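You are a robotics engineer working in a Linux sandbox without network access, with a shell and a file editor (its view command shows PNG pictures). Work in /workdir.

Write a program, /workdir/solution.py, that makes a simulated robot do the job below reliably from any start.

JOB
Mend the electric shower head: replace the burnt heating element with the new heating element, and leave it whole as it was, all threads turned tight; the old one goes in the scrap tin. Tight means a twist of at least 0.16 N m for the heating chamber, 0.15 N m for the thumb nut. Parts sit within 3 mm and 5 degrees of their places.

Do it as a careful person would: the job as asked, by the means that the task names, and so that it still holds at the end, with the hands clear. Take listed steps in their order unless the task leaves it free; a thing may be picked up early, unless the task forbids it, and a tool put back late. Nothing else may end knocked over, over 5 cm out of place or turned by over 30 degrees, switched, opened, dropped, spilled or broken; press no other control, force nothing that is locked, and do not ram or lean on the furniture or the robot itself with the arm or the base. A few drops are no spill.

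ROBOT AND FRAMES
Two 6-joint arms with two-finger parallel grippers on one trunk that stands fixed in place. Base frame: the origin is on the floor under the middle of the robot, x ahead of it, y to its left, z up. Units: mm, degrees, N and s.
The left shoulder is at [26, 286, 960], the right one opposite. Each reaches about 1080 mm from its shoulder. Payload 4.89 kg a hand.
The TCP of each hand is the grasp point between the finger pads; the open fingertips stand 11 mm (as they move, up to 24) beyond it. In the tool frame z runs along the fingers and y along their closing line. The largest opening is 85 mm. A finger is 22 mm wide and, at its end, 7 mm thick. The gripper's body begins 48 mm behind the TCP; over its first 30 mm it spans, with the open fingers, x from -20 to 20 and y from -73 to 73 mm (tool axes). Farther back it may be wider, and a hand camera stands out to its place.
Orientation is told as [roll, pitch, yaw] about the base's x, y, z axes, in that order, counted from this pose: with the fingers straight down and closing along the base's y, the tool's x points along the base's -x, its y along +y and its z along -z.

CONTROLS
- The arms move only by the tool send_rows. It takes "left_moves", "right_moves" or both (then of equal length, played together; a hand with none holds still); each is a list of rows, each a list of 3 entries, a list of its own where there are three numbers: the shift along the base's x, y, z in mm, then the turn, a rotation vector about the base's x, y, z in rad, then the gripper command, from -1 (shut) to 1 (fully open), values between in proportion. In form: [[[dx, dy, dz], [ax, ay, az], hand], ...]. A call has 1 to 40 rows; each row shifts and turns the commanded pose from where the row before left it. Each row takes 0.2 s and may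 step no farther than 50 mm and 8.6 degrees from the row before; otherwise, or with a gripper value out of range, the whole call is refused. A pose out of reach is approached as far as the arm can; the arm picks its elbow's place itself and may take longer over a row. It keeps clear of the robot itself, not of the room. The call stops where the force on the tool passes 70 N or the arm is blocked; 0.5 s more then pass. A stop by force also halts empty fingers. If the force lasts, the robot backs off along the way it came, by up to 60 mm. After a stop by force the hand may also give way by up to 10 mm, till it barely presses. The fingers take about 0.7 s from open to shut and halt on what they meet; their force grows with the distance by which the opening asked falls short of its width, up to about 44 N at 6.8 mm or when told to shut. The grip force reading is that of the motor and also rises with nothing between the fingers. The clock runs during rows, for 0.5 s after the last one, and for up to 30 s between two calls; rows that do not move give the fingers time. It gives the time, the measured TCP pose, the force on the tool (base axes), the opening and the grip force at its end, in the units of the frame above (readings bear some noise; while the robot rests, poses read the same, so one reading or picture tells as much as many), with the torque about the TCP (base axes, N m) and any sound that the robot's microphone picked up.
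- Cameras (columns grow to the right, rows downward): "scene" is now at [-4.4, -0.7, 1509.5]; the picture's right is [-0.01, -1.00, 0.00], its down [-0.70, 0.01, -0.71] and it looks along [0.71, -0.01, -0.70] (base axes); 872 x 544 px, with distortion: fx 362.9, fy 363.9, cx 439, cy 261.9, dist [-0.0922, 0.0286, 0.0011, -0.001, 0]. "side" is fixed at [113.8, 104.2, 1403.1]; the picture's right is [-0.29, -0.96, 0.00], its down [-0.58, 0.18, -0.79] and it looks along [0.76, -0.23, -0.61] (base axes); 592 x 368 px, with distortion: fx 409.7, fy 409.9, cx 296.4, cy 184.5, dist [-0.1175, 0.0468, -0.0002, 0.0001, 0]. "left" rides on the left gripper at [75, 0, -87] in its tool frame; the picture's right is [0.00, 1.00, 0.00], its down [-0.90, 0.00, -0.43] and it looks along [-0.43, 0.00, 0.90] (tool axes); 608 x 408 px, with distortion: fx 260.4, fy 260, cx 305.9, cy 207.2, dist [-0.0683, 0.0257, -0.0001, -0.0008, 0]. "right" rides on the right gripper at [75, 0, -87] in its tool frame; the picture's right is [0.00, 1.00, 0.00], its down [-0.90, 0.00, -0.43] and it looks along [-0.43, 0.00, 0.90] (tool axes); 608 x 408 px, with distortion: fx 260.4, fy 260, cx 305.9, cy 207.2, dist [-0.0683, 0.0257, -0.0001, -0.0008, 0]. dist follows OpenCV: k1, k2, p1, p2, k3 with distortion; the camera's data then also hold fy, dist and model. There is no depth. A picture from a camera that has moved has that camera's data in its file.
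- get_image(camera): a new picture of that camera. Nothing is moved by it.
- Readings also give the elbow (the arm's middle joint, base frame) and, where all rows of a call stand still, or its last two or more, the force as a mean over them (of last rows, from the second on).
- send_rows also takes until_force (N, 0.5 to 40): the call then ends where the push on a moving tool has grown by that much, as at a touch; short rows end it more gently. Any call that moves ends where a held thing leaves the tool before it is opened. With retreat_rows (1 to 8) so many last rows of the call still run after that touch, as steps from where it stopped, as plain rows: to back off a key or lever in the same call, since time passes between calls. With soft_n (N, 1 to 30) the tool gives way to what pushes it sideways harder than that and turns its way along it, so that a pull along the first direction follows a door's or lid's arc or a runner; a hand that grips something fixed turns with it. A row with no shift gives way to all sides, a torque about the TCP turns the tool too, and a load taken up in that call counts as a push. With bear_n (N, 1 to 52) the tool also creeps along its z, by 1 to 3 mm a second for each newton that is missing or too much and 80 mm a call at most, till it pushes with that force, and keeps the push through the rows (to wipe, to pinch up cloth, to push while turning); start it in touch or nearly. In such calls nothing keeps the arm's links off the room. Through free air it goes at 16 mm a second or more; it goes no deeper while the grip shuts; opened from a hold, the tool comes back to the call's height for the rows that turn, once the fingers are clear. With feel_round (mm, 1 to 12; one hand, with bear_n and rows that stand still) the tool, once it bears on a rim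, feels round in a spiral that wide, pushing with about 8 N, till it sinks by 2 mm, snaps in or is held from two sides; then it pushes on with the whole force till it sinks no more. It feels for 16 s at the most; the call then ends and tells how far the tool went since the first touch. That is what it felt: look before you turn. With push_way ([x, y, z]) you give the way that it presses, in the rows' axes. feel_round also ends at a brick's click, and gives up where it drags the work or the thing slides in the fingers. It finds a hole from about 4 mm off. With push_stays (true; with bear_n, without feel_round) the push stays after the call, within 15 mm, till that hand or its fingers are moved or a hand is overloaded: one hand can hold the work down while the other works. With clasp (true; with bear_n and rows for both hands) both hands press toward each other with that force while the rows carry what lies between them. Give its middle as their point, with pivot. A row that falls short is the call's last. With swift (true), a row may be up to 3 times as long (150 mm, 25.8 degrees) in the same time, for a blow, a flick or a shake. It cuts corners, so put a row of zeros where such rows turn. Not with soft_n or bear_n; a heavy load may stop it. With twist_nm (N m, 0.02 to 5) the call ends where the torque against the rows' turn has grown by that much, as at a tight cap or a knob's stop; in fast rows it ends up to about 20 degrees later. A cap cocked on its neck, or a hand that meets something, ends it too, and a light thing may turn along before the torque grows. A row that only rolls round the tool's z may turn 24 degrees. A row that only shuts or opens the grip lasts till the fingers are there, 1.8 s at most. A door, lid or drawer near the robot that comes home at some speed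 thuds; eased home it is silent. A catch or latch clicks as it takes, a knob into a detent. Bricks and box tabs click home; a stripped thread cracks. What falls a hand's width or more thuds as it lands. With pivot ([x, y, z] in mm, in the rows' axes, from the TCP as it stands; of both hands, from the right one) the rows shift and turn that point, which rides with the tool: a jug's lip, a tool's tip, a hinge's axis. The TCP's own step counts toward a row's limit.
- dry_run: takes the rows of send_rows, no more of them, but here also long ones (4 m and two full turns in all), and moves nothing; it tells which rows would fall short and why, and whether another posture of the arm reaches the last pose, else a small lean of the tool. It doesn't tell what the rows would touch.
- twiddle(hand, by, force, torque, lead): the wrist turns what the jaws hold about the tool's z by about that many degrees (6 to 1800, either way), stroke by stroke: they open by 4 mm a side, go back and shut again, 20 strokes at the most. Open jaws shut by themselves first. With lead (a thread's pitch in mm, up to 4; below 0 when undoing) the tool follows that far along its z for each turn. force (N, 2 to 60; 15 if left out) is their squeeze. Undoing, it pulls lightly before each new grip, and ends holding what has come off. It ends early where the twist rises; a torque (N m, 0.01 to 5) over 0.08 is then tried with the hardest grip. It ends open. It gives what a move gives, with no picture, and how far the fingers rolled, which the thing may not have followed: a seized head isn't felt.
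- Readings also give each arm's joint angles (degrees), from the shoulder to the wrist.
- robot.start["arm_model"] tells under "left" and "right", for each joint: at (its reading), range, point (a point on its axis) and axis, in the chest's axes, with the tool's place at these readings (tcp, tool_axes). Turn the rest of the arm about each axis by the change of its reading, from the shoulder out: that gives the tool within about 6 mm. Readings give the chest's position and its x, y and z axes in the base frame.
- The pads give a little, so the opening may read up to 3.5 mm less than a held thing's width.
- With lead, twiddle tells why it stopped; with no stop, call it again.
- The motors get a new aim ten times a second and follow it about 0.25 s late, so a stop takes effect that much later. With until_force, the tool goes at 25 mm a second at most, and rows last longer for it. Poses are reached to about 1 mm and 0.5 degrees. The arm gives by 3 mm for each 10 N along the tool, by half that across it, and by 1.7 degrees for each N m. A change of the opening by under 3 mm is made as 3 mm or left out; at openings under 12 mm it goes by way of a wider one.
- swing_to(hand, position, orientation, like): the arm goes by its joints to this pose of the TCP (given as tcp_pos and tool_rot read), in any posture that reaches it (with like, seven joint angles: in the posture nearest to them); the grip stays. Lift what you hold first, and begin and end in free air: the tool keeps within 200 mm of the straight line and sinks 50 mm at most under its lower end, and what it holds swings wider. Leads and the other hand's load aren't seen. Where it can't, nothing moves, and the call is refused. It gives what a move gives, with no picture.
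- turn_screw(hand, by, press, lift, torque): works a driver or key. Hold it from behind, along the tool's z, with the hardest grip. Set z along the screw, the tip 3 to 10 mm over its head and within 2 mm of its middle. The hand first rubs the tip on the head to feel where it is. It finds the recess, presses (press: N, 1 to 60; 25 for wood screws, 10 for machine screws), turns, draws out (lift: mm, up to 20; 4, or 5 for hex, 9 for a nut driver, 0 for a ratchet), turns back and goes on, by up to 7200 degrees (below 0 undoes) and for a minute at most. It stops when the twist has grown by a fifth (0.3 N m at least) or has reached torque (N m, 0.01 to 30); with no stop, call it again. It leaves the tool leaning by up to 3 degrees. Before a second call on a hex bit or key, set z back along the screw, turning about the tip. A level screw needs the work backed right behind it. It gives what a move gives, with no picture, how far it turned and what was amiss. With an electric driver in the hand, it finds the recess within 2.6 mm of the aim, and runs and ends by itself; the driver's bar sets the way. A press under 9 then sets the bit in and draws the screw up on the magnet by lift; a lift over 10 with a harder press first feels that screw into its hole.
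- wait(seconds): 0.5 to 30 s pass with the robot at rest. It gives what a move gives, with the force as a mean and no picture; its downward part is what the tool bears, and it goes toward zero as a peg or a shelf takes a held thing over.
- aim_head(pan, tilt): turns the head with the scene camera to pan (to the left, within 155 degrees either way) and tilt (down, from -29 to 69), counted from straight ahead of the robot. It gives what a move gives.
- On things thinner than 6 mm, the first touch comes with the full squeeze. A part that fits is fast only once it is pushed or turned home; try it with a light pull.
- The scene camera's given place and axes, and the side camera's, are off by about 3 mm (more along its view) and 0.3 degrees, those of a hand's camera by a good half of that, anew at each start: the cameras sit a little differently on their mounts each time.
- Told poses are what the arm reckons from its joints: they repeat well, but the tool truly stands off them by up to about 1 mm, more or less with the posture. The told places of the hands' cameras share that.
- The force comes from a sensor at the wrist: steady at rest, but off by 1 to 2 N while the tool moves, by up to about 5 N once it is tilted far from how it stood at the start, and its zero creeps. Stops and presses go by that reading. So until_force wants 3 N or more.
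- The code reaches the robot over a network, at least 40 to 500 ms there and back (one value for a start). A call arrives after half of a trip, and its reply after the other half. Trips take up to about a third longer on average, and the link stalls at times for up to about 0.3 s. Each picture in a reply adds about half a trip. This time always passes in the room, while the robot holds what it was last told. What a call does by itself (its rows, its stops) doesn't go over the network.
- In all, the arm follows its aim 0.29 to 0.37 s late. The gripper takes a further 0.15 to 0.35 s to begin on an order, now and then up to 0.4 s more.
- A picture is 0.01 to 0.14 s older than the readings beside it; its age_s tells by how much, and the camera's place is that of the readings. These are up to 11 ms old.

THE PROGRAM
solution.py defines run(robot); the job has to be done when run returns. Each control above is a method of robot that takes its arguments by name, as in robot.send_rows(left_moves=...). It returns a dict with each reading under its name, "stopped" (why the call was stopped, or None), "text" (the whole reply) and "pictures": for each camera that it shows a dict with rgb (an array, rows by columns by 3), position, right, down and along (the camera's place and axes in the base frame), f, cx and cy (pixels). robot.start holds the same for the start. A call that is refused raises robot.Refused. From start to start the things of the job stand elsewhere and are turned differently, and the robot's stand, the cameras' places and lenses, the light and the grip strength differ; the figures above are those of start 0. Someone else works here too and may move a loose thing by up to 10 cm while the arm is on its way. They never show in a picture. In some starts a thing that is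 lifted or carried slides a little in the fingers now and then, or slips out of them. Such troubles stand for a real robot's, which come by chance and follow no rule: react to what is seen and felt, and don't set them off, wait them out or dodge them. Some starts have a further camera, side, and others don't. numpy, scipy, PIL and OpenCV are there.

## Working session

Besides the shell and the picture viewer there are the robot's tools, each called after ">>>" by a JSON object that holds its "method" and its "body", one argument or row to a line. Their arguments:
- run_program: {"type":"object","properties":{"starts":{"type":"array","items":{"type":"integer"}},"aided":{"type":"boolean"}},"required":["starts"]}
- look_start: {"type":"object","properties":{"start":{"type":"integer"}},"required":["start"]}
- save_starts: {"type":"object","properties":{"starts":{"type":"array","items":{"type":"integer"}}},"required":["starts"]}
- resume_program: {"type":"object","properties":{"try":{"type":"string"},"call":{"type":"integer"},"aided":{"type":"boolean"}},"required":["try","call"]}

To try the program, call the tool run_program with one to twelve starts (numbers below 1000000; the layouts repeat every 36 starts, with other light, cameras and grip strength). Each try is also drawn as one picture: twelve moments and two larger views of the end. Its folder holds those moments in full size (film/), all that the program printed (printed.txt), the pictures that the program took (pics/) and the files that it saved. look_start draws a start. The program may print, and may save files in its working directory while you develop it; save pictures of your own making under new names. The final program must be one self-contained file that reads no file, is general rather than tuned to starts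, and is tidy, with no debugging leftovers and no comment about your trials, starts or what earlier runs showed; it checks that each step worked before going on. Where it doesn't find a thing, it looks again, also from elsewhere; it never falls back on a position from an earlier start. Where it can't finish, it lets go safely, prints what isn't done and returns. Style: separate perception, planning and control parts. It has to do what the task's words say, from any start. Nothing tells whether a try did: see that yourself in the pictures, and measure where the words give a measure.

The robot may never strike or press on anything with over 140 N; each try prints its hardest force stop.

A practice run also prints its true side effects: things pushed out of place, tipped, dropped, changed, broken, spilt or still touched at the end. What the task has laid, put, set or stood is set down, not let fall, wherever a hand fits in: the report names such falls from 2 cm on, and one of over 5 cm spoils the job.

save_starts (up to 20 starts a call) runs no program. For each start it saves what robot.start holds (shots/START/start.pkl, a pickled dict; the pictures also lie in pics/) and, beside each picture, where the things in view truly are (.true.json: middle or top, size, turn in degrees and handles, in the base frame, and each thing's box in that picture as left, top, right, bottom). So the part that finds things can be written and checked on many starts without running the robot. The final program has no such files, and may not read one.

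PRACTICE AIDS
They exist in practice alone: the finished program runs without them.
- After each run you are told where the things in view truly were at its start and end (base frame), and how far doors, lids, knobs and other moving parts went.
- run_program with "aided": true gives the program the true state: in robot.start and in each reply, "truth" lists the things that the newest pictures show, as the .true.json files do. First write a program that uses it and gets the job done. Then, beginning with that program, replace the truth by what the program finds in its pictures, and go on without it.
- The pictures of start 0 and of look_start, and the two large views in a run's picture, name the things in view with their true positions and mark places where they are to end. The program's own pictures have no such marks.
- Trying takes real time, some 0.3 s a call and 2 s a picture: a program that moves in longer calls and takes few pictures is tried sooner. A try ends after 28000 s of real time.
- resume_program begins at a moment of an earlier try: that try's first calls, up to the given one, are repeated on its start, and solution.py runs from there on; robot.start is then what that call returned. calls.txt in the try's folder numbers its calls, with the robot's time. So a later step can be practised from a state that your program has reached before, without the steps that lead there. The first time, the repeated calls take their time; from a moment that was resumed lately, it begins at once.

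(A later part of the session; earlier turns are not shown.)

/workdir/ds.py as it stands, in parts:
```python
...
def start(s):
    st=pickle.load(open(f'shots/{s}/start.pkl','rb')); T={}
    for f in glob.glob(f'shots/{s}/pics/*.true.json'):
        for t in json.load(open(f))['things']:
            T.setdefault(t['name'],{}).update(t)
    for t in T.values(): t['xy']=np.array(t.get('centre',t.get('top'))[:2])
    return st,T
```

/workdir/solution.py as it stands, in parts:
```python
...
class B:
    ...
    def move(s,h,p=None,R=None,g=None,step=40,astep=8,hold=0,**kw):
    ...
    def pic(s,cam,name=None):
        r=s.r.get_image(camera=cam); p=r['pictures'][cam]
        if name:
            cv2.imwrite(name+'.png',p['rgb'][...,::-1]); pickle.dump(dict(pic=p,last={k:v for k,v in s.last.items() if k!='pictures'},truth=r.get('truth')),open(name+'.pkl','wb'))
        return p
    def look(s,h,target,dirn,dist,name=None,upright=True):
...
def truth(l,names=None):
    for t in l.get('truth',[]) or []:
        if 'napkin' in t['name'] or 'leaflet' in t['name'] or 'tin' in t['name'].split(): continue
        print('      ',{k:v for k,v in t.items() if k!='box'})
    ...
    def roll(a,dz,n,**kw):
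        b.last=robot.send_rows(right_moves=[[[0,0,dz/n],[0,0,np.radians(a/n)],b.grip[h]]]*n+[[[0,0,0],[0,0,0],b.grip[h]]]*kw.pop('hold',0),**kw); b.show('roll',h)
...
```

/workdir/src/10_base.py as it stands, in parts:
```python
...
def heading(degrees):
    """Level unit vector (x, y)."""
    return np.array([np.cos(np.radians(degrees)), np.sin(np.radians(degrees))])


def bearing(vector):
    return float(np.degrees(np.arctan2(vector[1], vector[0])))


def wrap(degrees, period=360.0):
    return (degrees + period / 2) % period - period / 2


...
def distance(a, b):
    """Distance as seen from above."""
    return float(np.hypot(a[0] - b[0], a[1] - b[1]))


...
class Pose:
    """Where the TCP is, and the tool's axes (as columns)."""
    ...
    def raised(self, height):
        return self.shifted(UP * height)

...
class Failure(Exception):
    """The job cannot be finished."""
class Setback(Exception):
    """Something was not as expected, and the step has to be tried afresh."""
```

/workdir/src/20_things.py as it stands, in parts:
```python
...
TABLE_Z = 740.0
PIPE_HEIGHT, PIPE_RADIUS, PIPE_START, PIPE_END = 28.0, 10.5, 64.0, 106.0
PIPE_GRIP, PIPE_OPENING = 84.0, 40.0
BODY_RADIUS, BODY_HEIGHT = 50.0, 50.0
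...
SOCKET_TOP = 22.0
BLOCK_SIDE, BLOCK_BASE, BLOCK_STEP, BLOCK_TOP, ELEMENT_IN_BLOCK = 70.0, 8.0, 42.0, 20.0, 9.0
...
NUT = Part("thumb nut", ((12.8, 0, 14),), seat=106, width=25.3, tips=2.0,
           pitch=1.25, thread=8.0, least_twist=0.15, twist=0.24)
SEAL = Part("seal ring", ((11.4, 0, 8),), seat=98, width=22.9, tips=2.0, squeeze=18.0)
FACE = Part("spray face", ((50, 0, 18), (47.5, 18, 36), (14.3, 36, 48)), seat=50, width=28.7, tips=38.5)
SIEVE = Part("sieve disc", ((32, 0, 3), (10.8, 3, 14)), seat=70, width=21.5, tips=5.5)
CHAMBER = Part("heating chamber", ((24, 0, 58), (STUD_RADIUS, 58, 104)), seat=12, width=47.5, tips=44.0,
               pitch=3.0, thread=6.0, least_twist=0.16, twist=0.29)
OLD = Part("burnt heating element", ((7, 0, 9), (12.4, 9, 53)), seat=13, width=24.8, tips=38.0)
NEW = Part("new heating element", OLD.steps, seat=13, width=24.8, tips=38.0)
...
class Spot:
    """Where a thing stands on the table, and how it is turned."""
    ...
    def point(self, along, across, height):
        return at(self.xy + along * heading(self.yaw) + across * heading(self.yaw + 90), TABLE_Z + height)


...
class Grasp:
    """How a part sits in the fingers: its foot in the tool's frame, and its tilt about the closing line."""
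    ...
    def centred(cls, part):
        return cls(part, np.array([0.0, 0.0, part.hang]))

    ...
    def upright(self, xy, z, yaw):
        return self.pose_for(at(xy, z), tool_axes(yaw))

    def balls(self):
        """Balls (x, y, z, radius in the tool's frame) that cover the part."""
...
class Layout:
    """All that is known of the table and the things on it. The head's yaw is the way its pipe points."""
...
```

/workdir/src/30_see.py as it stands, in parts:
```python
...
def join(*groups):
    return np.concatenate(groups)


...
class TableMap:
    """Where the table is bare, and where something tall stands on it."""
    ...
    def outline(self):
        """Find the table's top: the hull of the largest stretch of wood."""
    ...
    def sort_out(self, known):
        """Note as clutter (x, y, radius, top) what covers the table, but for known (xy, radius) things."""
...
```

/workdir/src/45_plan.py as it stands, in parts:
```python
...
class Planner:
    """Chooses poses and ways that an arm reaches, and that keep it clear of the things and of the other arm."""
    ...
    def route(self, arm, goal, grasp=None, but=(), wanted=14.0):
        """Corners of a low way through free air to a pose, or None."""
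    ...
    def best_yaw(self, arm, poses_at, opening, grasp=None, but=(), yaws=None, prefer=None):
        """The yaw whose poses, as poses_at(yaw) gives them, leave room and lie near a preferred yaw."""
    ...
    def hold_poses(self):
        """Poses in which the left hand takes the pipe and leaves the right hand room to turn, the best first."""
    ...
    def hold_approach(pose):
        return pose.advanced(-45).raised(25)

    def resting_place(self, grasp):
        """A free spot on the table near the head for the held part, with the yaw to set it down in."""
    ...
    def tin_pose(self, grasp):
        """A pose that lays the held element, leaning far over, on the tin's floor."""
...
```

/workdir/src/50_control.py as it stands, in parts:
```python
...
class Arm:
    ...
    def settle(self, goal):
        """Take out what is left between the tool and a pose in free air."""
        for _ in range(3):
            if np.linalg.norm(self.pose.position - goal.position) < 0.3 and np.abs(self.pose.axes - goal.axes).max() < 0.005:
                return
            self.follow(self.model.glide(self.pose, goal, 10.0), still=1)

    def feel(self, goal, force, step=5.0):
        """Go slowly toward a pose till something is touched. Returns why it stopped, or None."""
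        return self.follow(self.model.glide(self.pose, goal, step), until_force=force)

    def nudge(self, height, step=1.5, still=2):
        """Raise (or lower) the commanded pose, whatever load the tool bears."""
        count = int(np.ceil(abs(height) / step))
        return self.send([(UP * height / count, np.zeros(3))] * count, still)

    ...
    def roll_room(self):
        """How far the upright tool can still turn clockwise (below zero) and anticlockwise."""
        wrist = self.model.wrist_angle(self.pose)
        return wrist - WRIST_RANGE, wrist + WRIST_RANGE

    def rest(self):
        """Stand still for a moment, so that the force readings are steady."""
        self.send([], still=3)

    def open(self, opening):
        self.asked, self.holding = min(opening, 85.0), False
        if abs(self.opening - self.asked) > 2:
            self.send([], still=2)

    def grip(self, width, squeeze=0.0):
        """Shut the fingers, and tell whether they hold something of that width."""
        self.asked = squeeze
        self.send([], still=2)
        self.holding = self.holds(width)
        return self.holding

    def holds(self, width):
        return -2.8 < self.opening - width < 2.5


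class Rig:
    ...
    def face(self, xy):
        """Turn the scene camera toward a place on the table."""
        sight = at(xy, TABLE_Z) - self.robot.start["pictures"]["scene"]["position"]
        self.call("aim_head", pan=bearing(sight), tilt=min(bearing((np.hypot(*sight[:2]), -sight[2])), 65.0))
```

```bash
cd /workdir; cat > src/60_job.py <<'EOF'


# ======================================================================================
# The job
# ======================================================================================

class Repair:
    """Takes the shower head apart, swaps the element and builds the head up again."""
    LEFT_REST = Pose.upright((450, 420), 1080, 0)
    OVERVIEW_Z = 1045.0

    def __init__(self, robot):
        self.rig = Rig(robot)
        self.left, self.right = self.rig.arms["left"], self.rig.arms["right"]
        self.layout = Layout(TableMap())
        self.planner = Planner(self.layout, self.rig.arms)
        self.grasp = None
        self.hold = None
        self.taken_at = {}

    def run(self):
        self.survey()
        self.measure_head()
        self.hold_head()
        for part in (NUT, SEAL, FACE, SIEVE, CHAMBER):
            self.take_off(part)
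            self.lay_aside(part)
        self.take_off(OLD)
        self.scrap()
        self.release_head()
        self.fetch_spare()
        self.plug_in()
        self.hold_head()
        for part in (CHAMBER, SIEVE, FACE, SEAL, NUT):
            self.pick_up(part)
            self.put_on(part)
        self.release_head()
        self.check_head("end")

    # ---- moving ----

    def go(self, goal, but=()):
        """Take the right hand, with what it holds, through free air to a pose."""
        corners = self.planner.route(self.right, goal, self.grasp, but)
        if corners is None:
            raise Failure("the right hand has no free way")
        if self.right.move(corners, 32.0 if self.grasp else 45.0):
            raise Setback("the right hand was stopped on its way")

    def hover(self, xy, top, yaw):
        """The pose with the fingertips clear over a thing, from where the camera sees it well."""
        return Pose.upright(xy, top + 40.0, yaw)

    # ---- looking ----

    def survey(self):
        views = [self.rig.view(camera, self.rig.robot.start["pictures"][camera]) for camera in ("scene", "left", "right")]
        for view in views:
            self.layout.table.add(view)
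        self.layout.table.outline()
        head, _, _ = find_things(views, self.layout.table)
        self.left.move([self.LEFT_REST])
        outward = bearing(head.xy - self.right.model.shoulder[:2])
        self.right.move([Pose.upright(head.xy - 130 * heading(outward), self.OVERVIEW_Z, outward)])
        self.rig.face(head.xy)
        views += [self.rig.look(camera) for camera in ("scene", "right")]
        for view in views[3:]:
            self.layout.table.add(view)
        self.layout.head, self.layout.block, self.layout.tin = find_things(views, self.layout.table)
        self.map_table()

    def map_table(self):
        layout = self.layout
        layout.table.outline()
        layout.table.sort_out([(layout.head.xy, 125), (layout.block.xy, 65), (layout.tin.xy, 100)])

    def measure_head(self):
        """Look at the head from all round, which also tells how the camera sits on the hand."""
        head, views = self.layout.head, []
        middle = bearing(head.xy - self.right.model.shoulder[:2]) - 10
        for z, turn_by in ((960, -45), (960, 135), (895, 45), (895, -135)):
            self.go(Pose.upright(head.xy, z, middle + turn_by))
            views.append(self.rig.look())
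            self.layout.table.add(views[-1])
        self.layout.head, self.rig.mount = calibrate(views, head)
        self.map_table()

    def check_head(self, tag=""):
        """Look where the head is. Returns how far it is from where it was taken to be."""
        head = find_head(self.rig.look(), self.layout.head, self.layout.fitted)
        if head is None:
            raise Setback("the shower head is not where it was")
        moved = max(distance(head.xy, self.layout.head.xy), distance(head.point(PIPE_GRIP, 0, 0), self.layout.head.point(PIPE_GRIP, 0, 0)))
        self.layout.head = head
        return moved

    def check_grasp(self):
        """See and feel how the held part sits in the fingers."""
        part = self.grasp.part
        self.grasp = find_held(self.rig.look(), part) if self.right.holds(part.width) else None
        if self.grasp is None:
            raise Setback(f"the {part.name} has left the fingers")

    def head_top(self):
        return TABLE_Z + max([BODY_HEIGHT] + [part.seat + part.height for part in self.layout.fitted])

    def over_head(self, opening=None, prefer=None, part=None):
        """Bring the empty right hand over the head, turned so that it can go down to a part."""
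        head = self.layout.head
        levels = [self.head_top() + 40.0] + ([TABLE_Z + part.seat + part.hang] if part else [])
        yaw, _ = self.planner.best_yaw(self.right, lambda yaw: [Pose.upright(head.xy, z, yaw) for z in levels],
                                       opening or self.right.opening, but=PARTS, prefer=prefer)
        self.go(self.hover(head.xy, self.head_top(), yaw))
        if opening:
            self.right.open(opening)

    # ---- the left hand ----

    def hold_head(self):
        for _ in range(4):
            self.over_head(prefer=self.layout.head.yaw + 90)
            self.check_head()
            self.left.open(PIPE_OPENING)
            for pose in self.planner.hold_poses():
                corners = self.planner.route(self.left, self.planner.hold_approach(pose), wanted=35.0)
                if corners:
                    break
            else:
                raise Failure("the left hand cannot reach the pipe")
            if self.left.move(corners):
                raise Failure("the left hand was stopped on its way")
            if self.check_head() > 3.0:
                continue
            self.hold = pose
            if not self.left.feel(pose, 12.0):
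                self.left.settle(pose)
                if self.left.grip(2 * PIPE_RADIUS):
                    self.check_head()
                    return
            self.release_head()
        raise Failure("the left hand got no hold on the pipe")

    def release_head(self):
        self.left.open(PIPE_OPENING)
        self.left.move([self.planner.hold_approach(self.hold)], 15.0)
        self.hold = None
        self.left.move(self.planner.route(self.left, self.LEFT_REST, wanted=35.0))

    # ---- the right hand ----

    def close_on(self, part, pose):
        """Go down round a part, and take it."""
        if self.right.feel(pose, 8.0):
            self.right.move([self.right.pose.raised(30)], 15.0)
            raise Setback(f"the fingers met something over the {part.name}")
        self.right.settle(pose)
        if not self.right.grip(part.width, part.squeeze):
            raise Setback(f"the fingers missed the {part.name}")

    def let_go(self, part, rise):
        self.right.open(part.width + 16)
        self.grasp = None
        self.right.move([self.right.pose.raised(rise)], 20.0)

    def take_off(self, part):
        """Free a part from the head and lift it clear."""
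        layout, right = self.layout, self.right
        self.over_head(part.width + 18, layout.head.yaw + 90, part)
        self.check_head()
        if part.pitch:
            self.unscrew(part)
        else:
            self.close_on(part, Grasp.centred(part).upright(layout.head.xy, TABLE_Z + part.seat, right.pose.yaw))
        self.taken_at[part] = right.pose.yaw
        self.grasp = Grasp.centred(part)
        layout.fitted.remove(part)
        right.nudge(12.0, 2.0, 0)
        if right.move([self.grasp.upright(layout.head.xy, self.head_top() + 18, right.pose.yaw)], 12.0):
            raise Setback(f"the {part.name} did not lift off")
        self.check_grasp()

    def regrip(self, part, rise, clockwise):
        """Open, turn the wrist back as far as it goes, and take the part again."""
        right = self.right
        right.open(part.width + 14)
        right.roll(right.roll_room()[0 if clockwise else 1])
        self.close_on(part, Grasp.centred(part).upright(self.layout.head.xy, TABLE_Z + part.seat + rise, right.pose.yaw))

    def on_thread(self):
        """Try the held part with a light pull."""
        self.right.rest()
        before = self.right.lift
        self.right.nudge(3.5, still=3)
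        caught = before - self.right.lift > 2.5
        self.right.nudge(-3.5, still=0)
        return caught

    def unscrew(self, part):
        right, rise = self.right, 0.0
        for stroke in range(int(part.thread / part.pitch * 1.1) + 5):
            self.regrip(part, min(rise, part.thread), clockwise=True)
            if stroke == 0:
                right.roll(30.0, step=5.0)
            turn_by = right.roll_room()[1]
            right.roll(turn_by, part.pitch * turn_by / 360, 18.0)
            rise += part.pitch * turn_by / 360
            if rise > part.thread - 1.5 * part.pitch and not self.on_thread():
                return
        raise Failure(f"the {part.name} does not come off its thread")

    def lay_aside(self, part):
        right = self.right
        spot = self.planner.resting_place(self.grasp)
        self.go(self.grasp.upright(spot.xy, TABLE_Z + 14, spot.yaw))
        self.check_grasp()
        self.go(self.grasp.upright(spot.xy, TABLE_Z + 7, spot.yaw))
        if not right.feel(self.grasp.upright(spot.xy, TABLE_Z - 6, spot.yaw), 3.5, 2.0):
            raise Setback(f"the {part.name} did not meet the table")
        self.layout.laid[part] = spot
        self.let_go(part, TABLE_Z + part.height + 50 - right.pose.position[2])
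        found = find_part(self.rig.look(), part, spot.xy)
        spot.xy = found.xy

    def scrap(self):
        right = self.right
        pose = self.planner.tin_pose(self.grasp)
        self.go(pose.raised(70))
        self.layout.tin = find_tin(self.rig.look(), self.layout.tin)
        self.check_grasp()
        pose = self.planner.tin_pose(self.grasp)
        self.go(pose.raised(70))
        right.move([pose.raised(12)], 15.0)
        right.feel(pose.raised(-12), 3.5, 2.0)
        self.let_go(OLD, 80)
        self.rig.look()

    def fetch_spare(self):
        layout, right, grasp = self.layout, self.right, Grasp.centred(NEW)
        top = TABLE_Z + ELEMENT_IN_BLOCK + NEW.height
        for _ in range(5):
            yaw, _ = self.planner.best_yaw(right, lambda yaw: [grasp.upright(layout.block.xy, TABLE_Z + ELEMENT_IN_BLOCK + lift, yaw) for lift in (0, 50, 90)],
                                           60.0, but=(NEW,), yaws=layout.block.yaw + np.arange(0, 360, 90))
            self.go(self.hover(layout.block.xy, top + 20, yaw))
            right.open(60.0)
            block, layout.block = layout.block, find_block(self.rig.look(), layout.block)
            if distance(block.xy, layout.block.xy) < 2:
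                break
        self.close_on(NEW, grasp.upright(layout.block.xy, TABLE_Z + ELEMENT_IN_BLOCK, right.pose.yaw))
        self.grasp, layout.spare_in_block = grasp, False
        right.nudge(14.0, 3.0, 0)
        right.move([right.pose.raised(45)], 15.0)
        self.blade = find_slot(self.rig.look(), layout.block) - right.pose.yaw
        self.check_grasp()

    def plug_in(self):
        layout, right = self.layout, self.right

        def pose_at(z):
            return self.grasp.upright(layout.head.xy, TABLE_Z + z, yaw)

        for _ in range(4):
            yaws = layout.head.yaw - self.blade + np.array([0, 180])
            yaw, _ = self.planner.best_yaw(right, lambda yaw: [self.grasp.upright(layout.head.xy, TABLE_Z + z, yaw) for z in (NEW.seat, 70)],
                                           NEW.width + 16, yaws=yaws)
            self.go(pose_at(BODY_HEIGHT + 18))
            self.check_grasp()
            if self.check_head() < 1.5:
                break
        yaw = yaw + wrap(layout.head.yaw - self.blade - yaw, 180)
        right.move([pose_at(SOCKET_TOP + 8)], 12.0)
        right.settle(pose_at(SOCKET_TOP + 8))
        self.rig.look()
        right.feel(pose_at(NEW.seat - 4), 5.0, 2.0)
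        right.rest()
        for _ in range(12):
            right.nudge(-1.5)
            if right.lift > 22:
                break
        right.nudge(right.lift * right.GIVE, 3.0)
        layout.fitted.append(NEW)
        self.let_go(NEW, 50)
        self.check_head()

    def pick_up(self, part):
        layout, right, grasp = self.layout, self.right, Grasp.centred(part)
        for _ in range(5):
            spot = layout.laid[part]
            yaw, _ = self.planner.best_yaw(right, lambda yaw: [grasp.upright(spot.xy, TABLE_Z + lift, yaw) for lift in (0, 40, 80)],
                                           part.width + 24, but=(part,), prefer=spot.yaw)
            self.go(self.hover(spot.xy, TABLE_Z + part.height + 10, yaw))
            right.open(part.width + 24)
            layout.laid[part] = Spot(find_part(self.rig.look(), part, spot.xy).xy, yaw)
            if distance(spot.xy, layout.laid[part].xy) < 5:
                break
        self.close_on(part, grasp.upright(layout.laid[part].xy, TABLE_Z, yaw))
        self.grasp = grasp
        del layout.laid[part]
        right.move([right.pose.raised(25)], 12.0)
        self.check_grasp()

    def put_on(self, part):
        layout, right = self.layout, self.right
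        head, above = layout.head, self.head_top() + 7
        prefer = self.taken_at[part]
        yaw, _ = self.planner.best_yaw(right, lambda yaw: [self.grasp.upright(head.xy, z, yaw) for z in (above, TABLE_Z + part.seat)],
                                       part.width + 16, but=PARTS, prefer=prefer)
        self.go(self.grasp.upright(head.xy, above + 8, yaw))
        if part.pitch:
            right.roll(right.roll_room()[1])
            yaw = right.pose.yaw
        self.check_grasp()
        right.settle(self.grasp.upright(head.xy, above, yaw))
        right.feel(self.grasp.upright(head.xy, TABLE_Z + part.seat + part.thread - 5, yaw), 4.0, 2.5)
        layout.fitted.append(part)
        if part.pitch:
            self.screw_on(part)
        self.let_go(part, self.head_top() + 40 - right.pose.position[2])
        self.check_head()

    def screw_on(self, part):
        right, rise = self.right, part.thread
        step = 9.0 if part is CHAMBER else 14.0
        for stroke in range(int(part.thread / part.pitch * 1.1) + 5):
            if stroke:
                self.regrip(part, max(rise, 0.0), clockwise=False)
            turn_by = right.roll_room()[0]
            if stroke < 2:
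                stopped = right.roll(turn_by, step=step, bear_n=4.0, twist_nm=0.11)
            else:
                stopped = right.roll(turn_by, part.pitch * turn_by / 360, step, twist_nm=0.11)
            rise += part.pitch * turn_by / 360
            if stopped:
                break
        for _ in range(30):
            if right.roll_room()[0] > -4:
                self.regrip(part, 0.0, clockwise=False)
            right.roll(-4.0, still=3)
            if right.twist > part.twist:
                return


def run(robot):
    Repair(robot).run()
EOF
sed -i 's/^NEW = Part(.*/&\nPARTS = (NUT, SEAL, FACE, SIEVE, CHAMBER, OLD, NEW)/' src/20_things.py
cat > dev/log.py <<'EOF'

# ---------------- dev: logging and data set ----------------
import pickle, sys, traceback
_n=[0]
def _where():
    f=sys._getframe(2); names=[]
    while f:
        s=f.f_locals.get('self')
        if type(s).__name__=='Repair' and f.f_code.co_name not in('run','go','<lambda>'):
            p=f.f_locals.get('part'); names.append(f.f_code.co_name+('(%s)'%p.name.split()[-1 if 'element' not in p.name else 0] if isinstance(p,Part) else ''))
        f=f.f_back
    return '/'.join(names[::-1])
_call=Rig.call; _last_truth={}; _calls=[0]
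def _logged(self,control,**a):
    r=_call(self,control,**a); _calls[0]+=1
    h='left' if 'left_moves' in a else 'right'
    if control=='send_rows':
        rows=a[h+'_moves']; d=np.sum([x[0] for x in rows],0); w=np.degrees(np.sum([x[1] for x in rows],0))
        o={k:v for k,v in a.items() if 'moves' not in k}
        print('%3d %6.1f %s %s n%d d%s w%s g%.0f %s -> p%s r%s F%s Tz%.2f w%.1f %s %s'%(_calls[0],r['time'],_where(),h[0].upper(),len(rows),d.round(1).tolist(),w.round().astype(int).tolist(),(rows[-1][2]+1)*42.5,o or '',r[h+'_tcp_pos'],r[h+'_tool_rot'],r[h+'_wrist_force'],r[h+'_ft_torque'][2],r[h+'_gripper_width'],'HEARD '+str(r['heard']) if r.get('heard') else '','STOP '+r['stopped'][:230] if r['stopped'] else ''))
        odd=[k for k in r if not k.startswith(('time','left_','right_','chest','head','text','stopped','pictures','truth','heard','right joints','left joints'))]
        if odd: print('      ODD',{k:r[k] for k in odd})
    return r
Rig.call=_logged
_view=Rig.view
def _saved(self,camera,picture):
    v=_view(self,camera,picture); truth=self.readings.get('truth') or []
    v.truth={t['name']:t for t in truth}; _n[0]+=1
    job=None; f=sys._getframe(1)
    while f and job is None:
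        job=f.f_locals.get('self') if type(f.f_locals.get('self')).__name__=='Repair' else None; f=f.f_back
    L=job.layout; where=_where()
    rec=dict(camera=camera,where=where,pic={**picture,'rgb':cv2.imencode('.png',picture['rgb'])[1]},truth=v.truth,mount=self.mount,
        arms={h:(a.pose.position,a.pose.axes,a.opening,*a.balls()) for h,a in self.arms.items()},
        fitted=[p.name for p in L.fitted],laid={p.name:s.xy for p,s in L.laid.items()},held=job.grasp and job.grasp.part.name,
        head=L.head and (L.head.xy,L.head.yaw),block=L.block and (L.block.xy,L.block.yaw),tin=L.tin and (L.tin.xy,L.tin.yaw),hold=job.hold is not None)
    pickle.dump(rec,open('d%03d.pkl'%_n[0],'wb'))
    line=''
    for name,t in v.truth.items():
        c=np.array(t.get('centre',t.get('top')),float); old=_last_truth.get(name)
        if job.grasp and name==job.grasp.part.name:
            p=self.arms['right'].pose; line+=' | HELD %s local %s tilt %s yaw %s'%(name,((c-p.position)@p.axes-[0,0,job.grasp.part.hang-job.grasp.part.height/2]).round(1).tolist(),t.get('tilt'),round(wrap(t.get('yaw',0)-p.yaw)))
        elif old is not None and (np.abs(old[0]-c).max()>1.5 or abs((old[1] or 0)-(t.get('tilt') or 0))>2):
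            line+=' | NOW %s %s tilt %s yaw %s'%(name,c.tolist(),t.get('tilt'),t.get('yaw'))
        _last_truth[name]=(c,t.get('tilt'))
    print('%3d    PIC d%03d %s %s%s'%(_calls[0],_n[0],camera,where,line))
    return v
Rig.view=_saved
EOF
cat > dev/aided.py <<'EOF'

# ---------------- dev: perception from the truth ----------------
def _xy(t): return np.array(t.get('centre',t.get('top'))[:2],float)
def _all(views):
    T={}
    for v in views: T.update(v.truth)
    return T
def _head(T,fitted):
    b=T['shower body']; pts=[_xy(b)+16*heading(b['yaw'])]+[_xy(T[p.name]) for p in fitted if p.name in T]
    return Spot(np.mean(pts,0),b['yaw']+180)
def find_things(views,table):
    T=_all(views)
    return _head(T,[FACE]),Spot(_xy(T['spares block']),T['spares block']['yaw']),Spot(_xy(T['scrap tin']),T['scrap tin']['yaw'])
def calibrate(views,head): return _head(_all(views),[FACE,NUT]),np.zeros(6)
def find_head(view,head,fitted): return _head(view.truth,fitted) if 'shower body' in view.truth else head
def find_part(view,part,near): return Spot(_xy(view.truth[part.name]))
def find_tin(view,tin): return Spot(_xy(view.truth['scrap tin']),view.truth['scrap tin']['yaw']) if 'scrap tin' in view.truth else tin
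def find_block(view,block): return Spot(_xy(view.truth[NEW.name]),view.truth['spares block']['yaw'])
def find_slot(view,block): return block.yaw
def find_held(view,part):
    g=Grasp.centred(part); t=view.truth.get(part.name)
    if t:
        d=(np.array(t['centre'],float)-view.tool.position)@view.tool.axes-[0,0,part.hang-part.height/2]
        if np.linalg.norm(d)>30: return None
        g.foot=g.foot+np.where(np.abs(d)>1.3,d,0)*[1,0,1]
    return g
EOF
cat > mk.sh <<'EOF'
#!/bin/bash
# mk.sh [dev files...]
cd /workdir; cat src/*.py > solution.py; for f in "$@"; do cat dev/$f.py >> solution.py; done; python3 -m py_compile solution.py && wc -l solution.py
EOF
chmod +x mk.sh; ./mk.sh log aided
```

```text
1273 solution.py
```

>>> {"method": "run_program", "body": {
  "starts": [0],
  "aided": true
}}

```text
start 0: the program ran to its end; ended at 820 s after 436 calls; force stops 0; side effects: none; picture: runs/011_start0/film.png
truly, at the start (base frame, mm): shower body middle [801.0, -66.0, 765.0], turned -20.0 degrees; spray face middle [816.0, -72.0, 814.0], turned -20.0 degrees; seal ring middle [816.0, -72.0, 842.0], turned -20.0 degrees; new heating element middle [588.0, 112.0, 775.0], turned -54.0 degrees; thumb nut middle [816.0, -72.0, 853.0], turned -20.0 degrees; scrap tin top [987.0, -240.0, 744.0], turned -42.0 degrees; spares block middle [588.0, 112.0, 750.0], turned -54.0 degrees; woven napkin middle [570.0, 460.0, 768.0], its own corners [[625.0, 475.0, 765.0], [527.0, 453.0, 740.0], [583.0, 377.0, 740.0], [668.0, 491.0, 740.0]], 23% lying open
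truly, at the end (base frame, mm): shower body middle [802.0, -67.0, 765.0], turned -21.0 degrees; spray face middle [818.0, -73.0, 814.0], turned -24.0 degrees; seal ring middle [816.0, -73.0, 842.0], turned -27.0 degrees; new heating element middle [817.0, -73.0, 781.0], turned -24.0 degrees; heating chamber middle [817.0, -73.0, 804.0], turned -106.0 degrees; thumb nut middle [817.0, -73.0, 853.0], turned -153.0 degrees; burnt heating element middle [983.0, -241.0, 757.0], turned 99.0 degrees; scrap tin top [987.0, -240.0, 744.0], turned -42.0 degrees; leaflet middle [973.0, 134.0, 873.0], turned -51.0 degrees; scrap tin middle [987.0, -240.0, 756.0], turned -42.0 degrees; spares block middle [588.0, 112.0, 750.0], turned -54.0 degrees; woven napkin middle [570.0, 460.0, 768.0], its own corners [[625.0, 475.0, 765.0], [527.0, 453.0, 740.0], [583.0, 377.0, 740.0], [668.0, 491.0, 740.0]], 23% lying open
2.9, 873.2] r[0.0, -0.1, -178.2] F[0.0, -0.4, 0.1] Tz0.02 w39.2  
421  793.5 put_on(nut)/screw_on(nut)/regrip(nut)/close_on(nut) R n2 d[0.5, -0.0, 0.1] w[0, 0, 0] g39  -> p[816.9, -73.1, 873.2] r[0.0, -0.1, -178.7] F[0.5, -1.3, 0.2] Tz0.02 w39.2  
422  795.2 put_on(nut)/screw_on(nut)/regrip(nut)/close_on(nut) R n2 d[0, 0, 0] w[0, 0, 0] g0  -> p[816.9, -72.8, 873.4] r[0.0, -0.1, -178.7] F[0.5, 0.0, 1.2] Tz0.01 w24.8  
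423  799.1 put_on(nut)/screw_on(nut) R n24 d[0.0, 0.0, -1.2] w[0, 0, -332] g0 {'twist_nm': 0.11} -> p[816.5, -72.9, 872.9] r[0.1, -0.1, 13.0] F[-0.6, -0.2, 0.8] Tz-0.11 w24.8  STOP stopped in row 14 (right hand): the torque grew by the amount asked; the commanded pose is now the measured one
424  800.7 put_on(nut)/screw_on(nut) R n4 d[0.0, 0.0, 0.0] w[0, 0, -4] g0  -> p[816.4, -72.9, 872.9] r[0.0, -0.1, 9.6] F[0.2, -1.1, 0.3] Tz0.12 w24.8  
425  802.3 put_on(nut)/screw_on(nut) R n4 d[0.0, 0.0, 0.0] w[0, 0, -4] g0  -> p[816.4, -73.0, 872.9] r[0.0, -0.1, 5.7] F[0.1, -0.6, 0.6] Tz0.13 w24.8  
426  803.9 put_on(nut)/screw_on(nut) R n4 d[0.0, 0.0, 0.0] w[0, 0, -4] g0  -> p[816.4, -73.0, 872.9] r[0.0, -0.1, 1.8] F[0.0, -1.1, 0.3] Tz0.16 w24.8  
427  805.5 put_on(nut)/screw_on(nut) R n4 d[0.0, 0.0, 0.0] w[0, 0, -4] g0  -> p[816.3, -73.0, 872.9] r[0.0, -0.1, -2.1] F[0.3, -0.7, 0.7] Tz0.19 w24.8  
428  807.1 put_on(nut)/screw_on(nut) R n4 d[0.0, 0.0, 0.0] w[0, 0, -4] g0  -> p[816.3, -73.1, 872.9] r[0.0, -0.1, -6.1] F[0.1, -0.9, 0.3] Tz0.22 w24.8  
429  808.7 put_on(nut)/screw_on(nut) R n4 d[0.0, 0.0, 0.0] w[0, 0, -4] g0  -> p[816.3, -73.2, 872.9] r[0.0, -0.1, -10.2] F[0.2, -0.8, 0.8] Tz0.25 w24.8  
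430  810.3 put_on(nut)/let_go(nut) R n2 d[0, 0, 0] w[0, 0, 0] g41  -> p[816.3, -73.2, 872.9] r[0.0, -0.1, -10.8] F[0.2, -0.7, 0.8] Tz0.03 w41.6  
431  811.7 put_on(nut)/let_go(nut) R n3 d[0.0, 0.0, 27.1] w[0, 0, 0] g41  -> p[816.5, -73.3, 900.3] r[0.0, -0.1, -10.8] F[0.0, -0.7, -0.3] Tz0.02 w41.6  
432    PIC d067 right put_on(nut)/check_head | NOW thumb nut [817.0, -73.0, 853.0] tilt 0 yaw -153.0
433  813.7 release_head L n2 d[0, 0, 0] w[0, 0, 0] g40  -> p[729.2, -40.0, 777.0] r[0.1, -47.9, -21.2] F[0.1, 0.1, -2.5] Tz-0.08 w40.0  
434  815.7 release_head L n6 d[-31.4, 12.7, 54.8] w[0, 0, 0] g40  -> p[697.5, -26.6, 831.8] r[0.1, -47.9, -21.2] F[0.2, -0.2, -2.2] Tz-0.05 w40.0  
435  819.3 release_head L n14 d[-247.5, 446.6, 248.2] w[9, 48, 19] g40  -> p[450.2, 419.7, 1080.6] r[0.1, -0.2, 0.3] F[-0.2, 0.3, 0.0] Tz-0.02 w40.0  
436    PIC d068 right check_head
```

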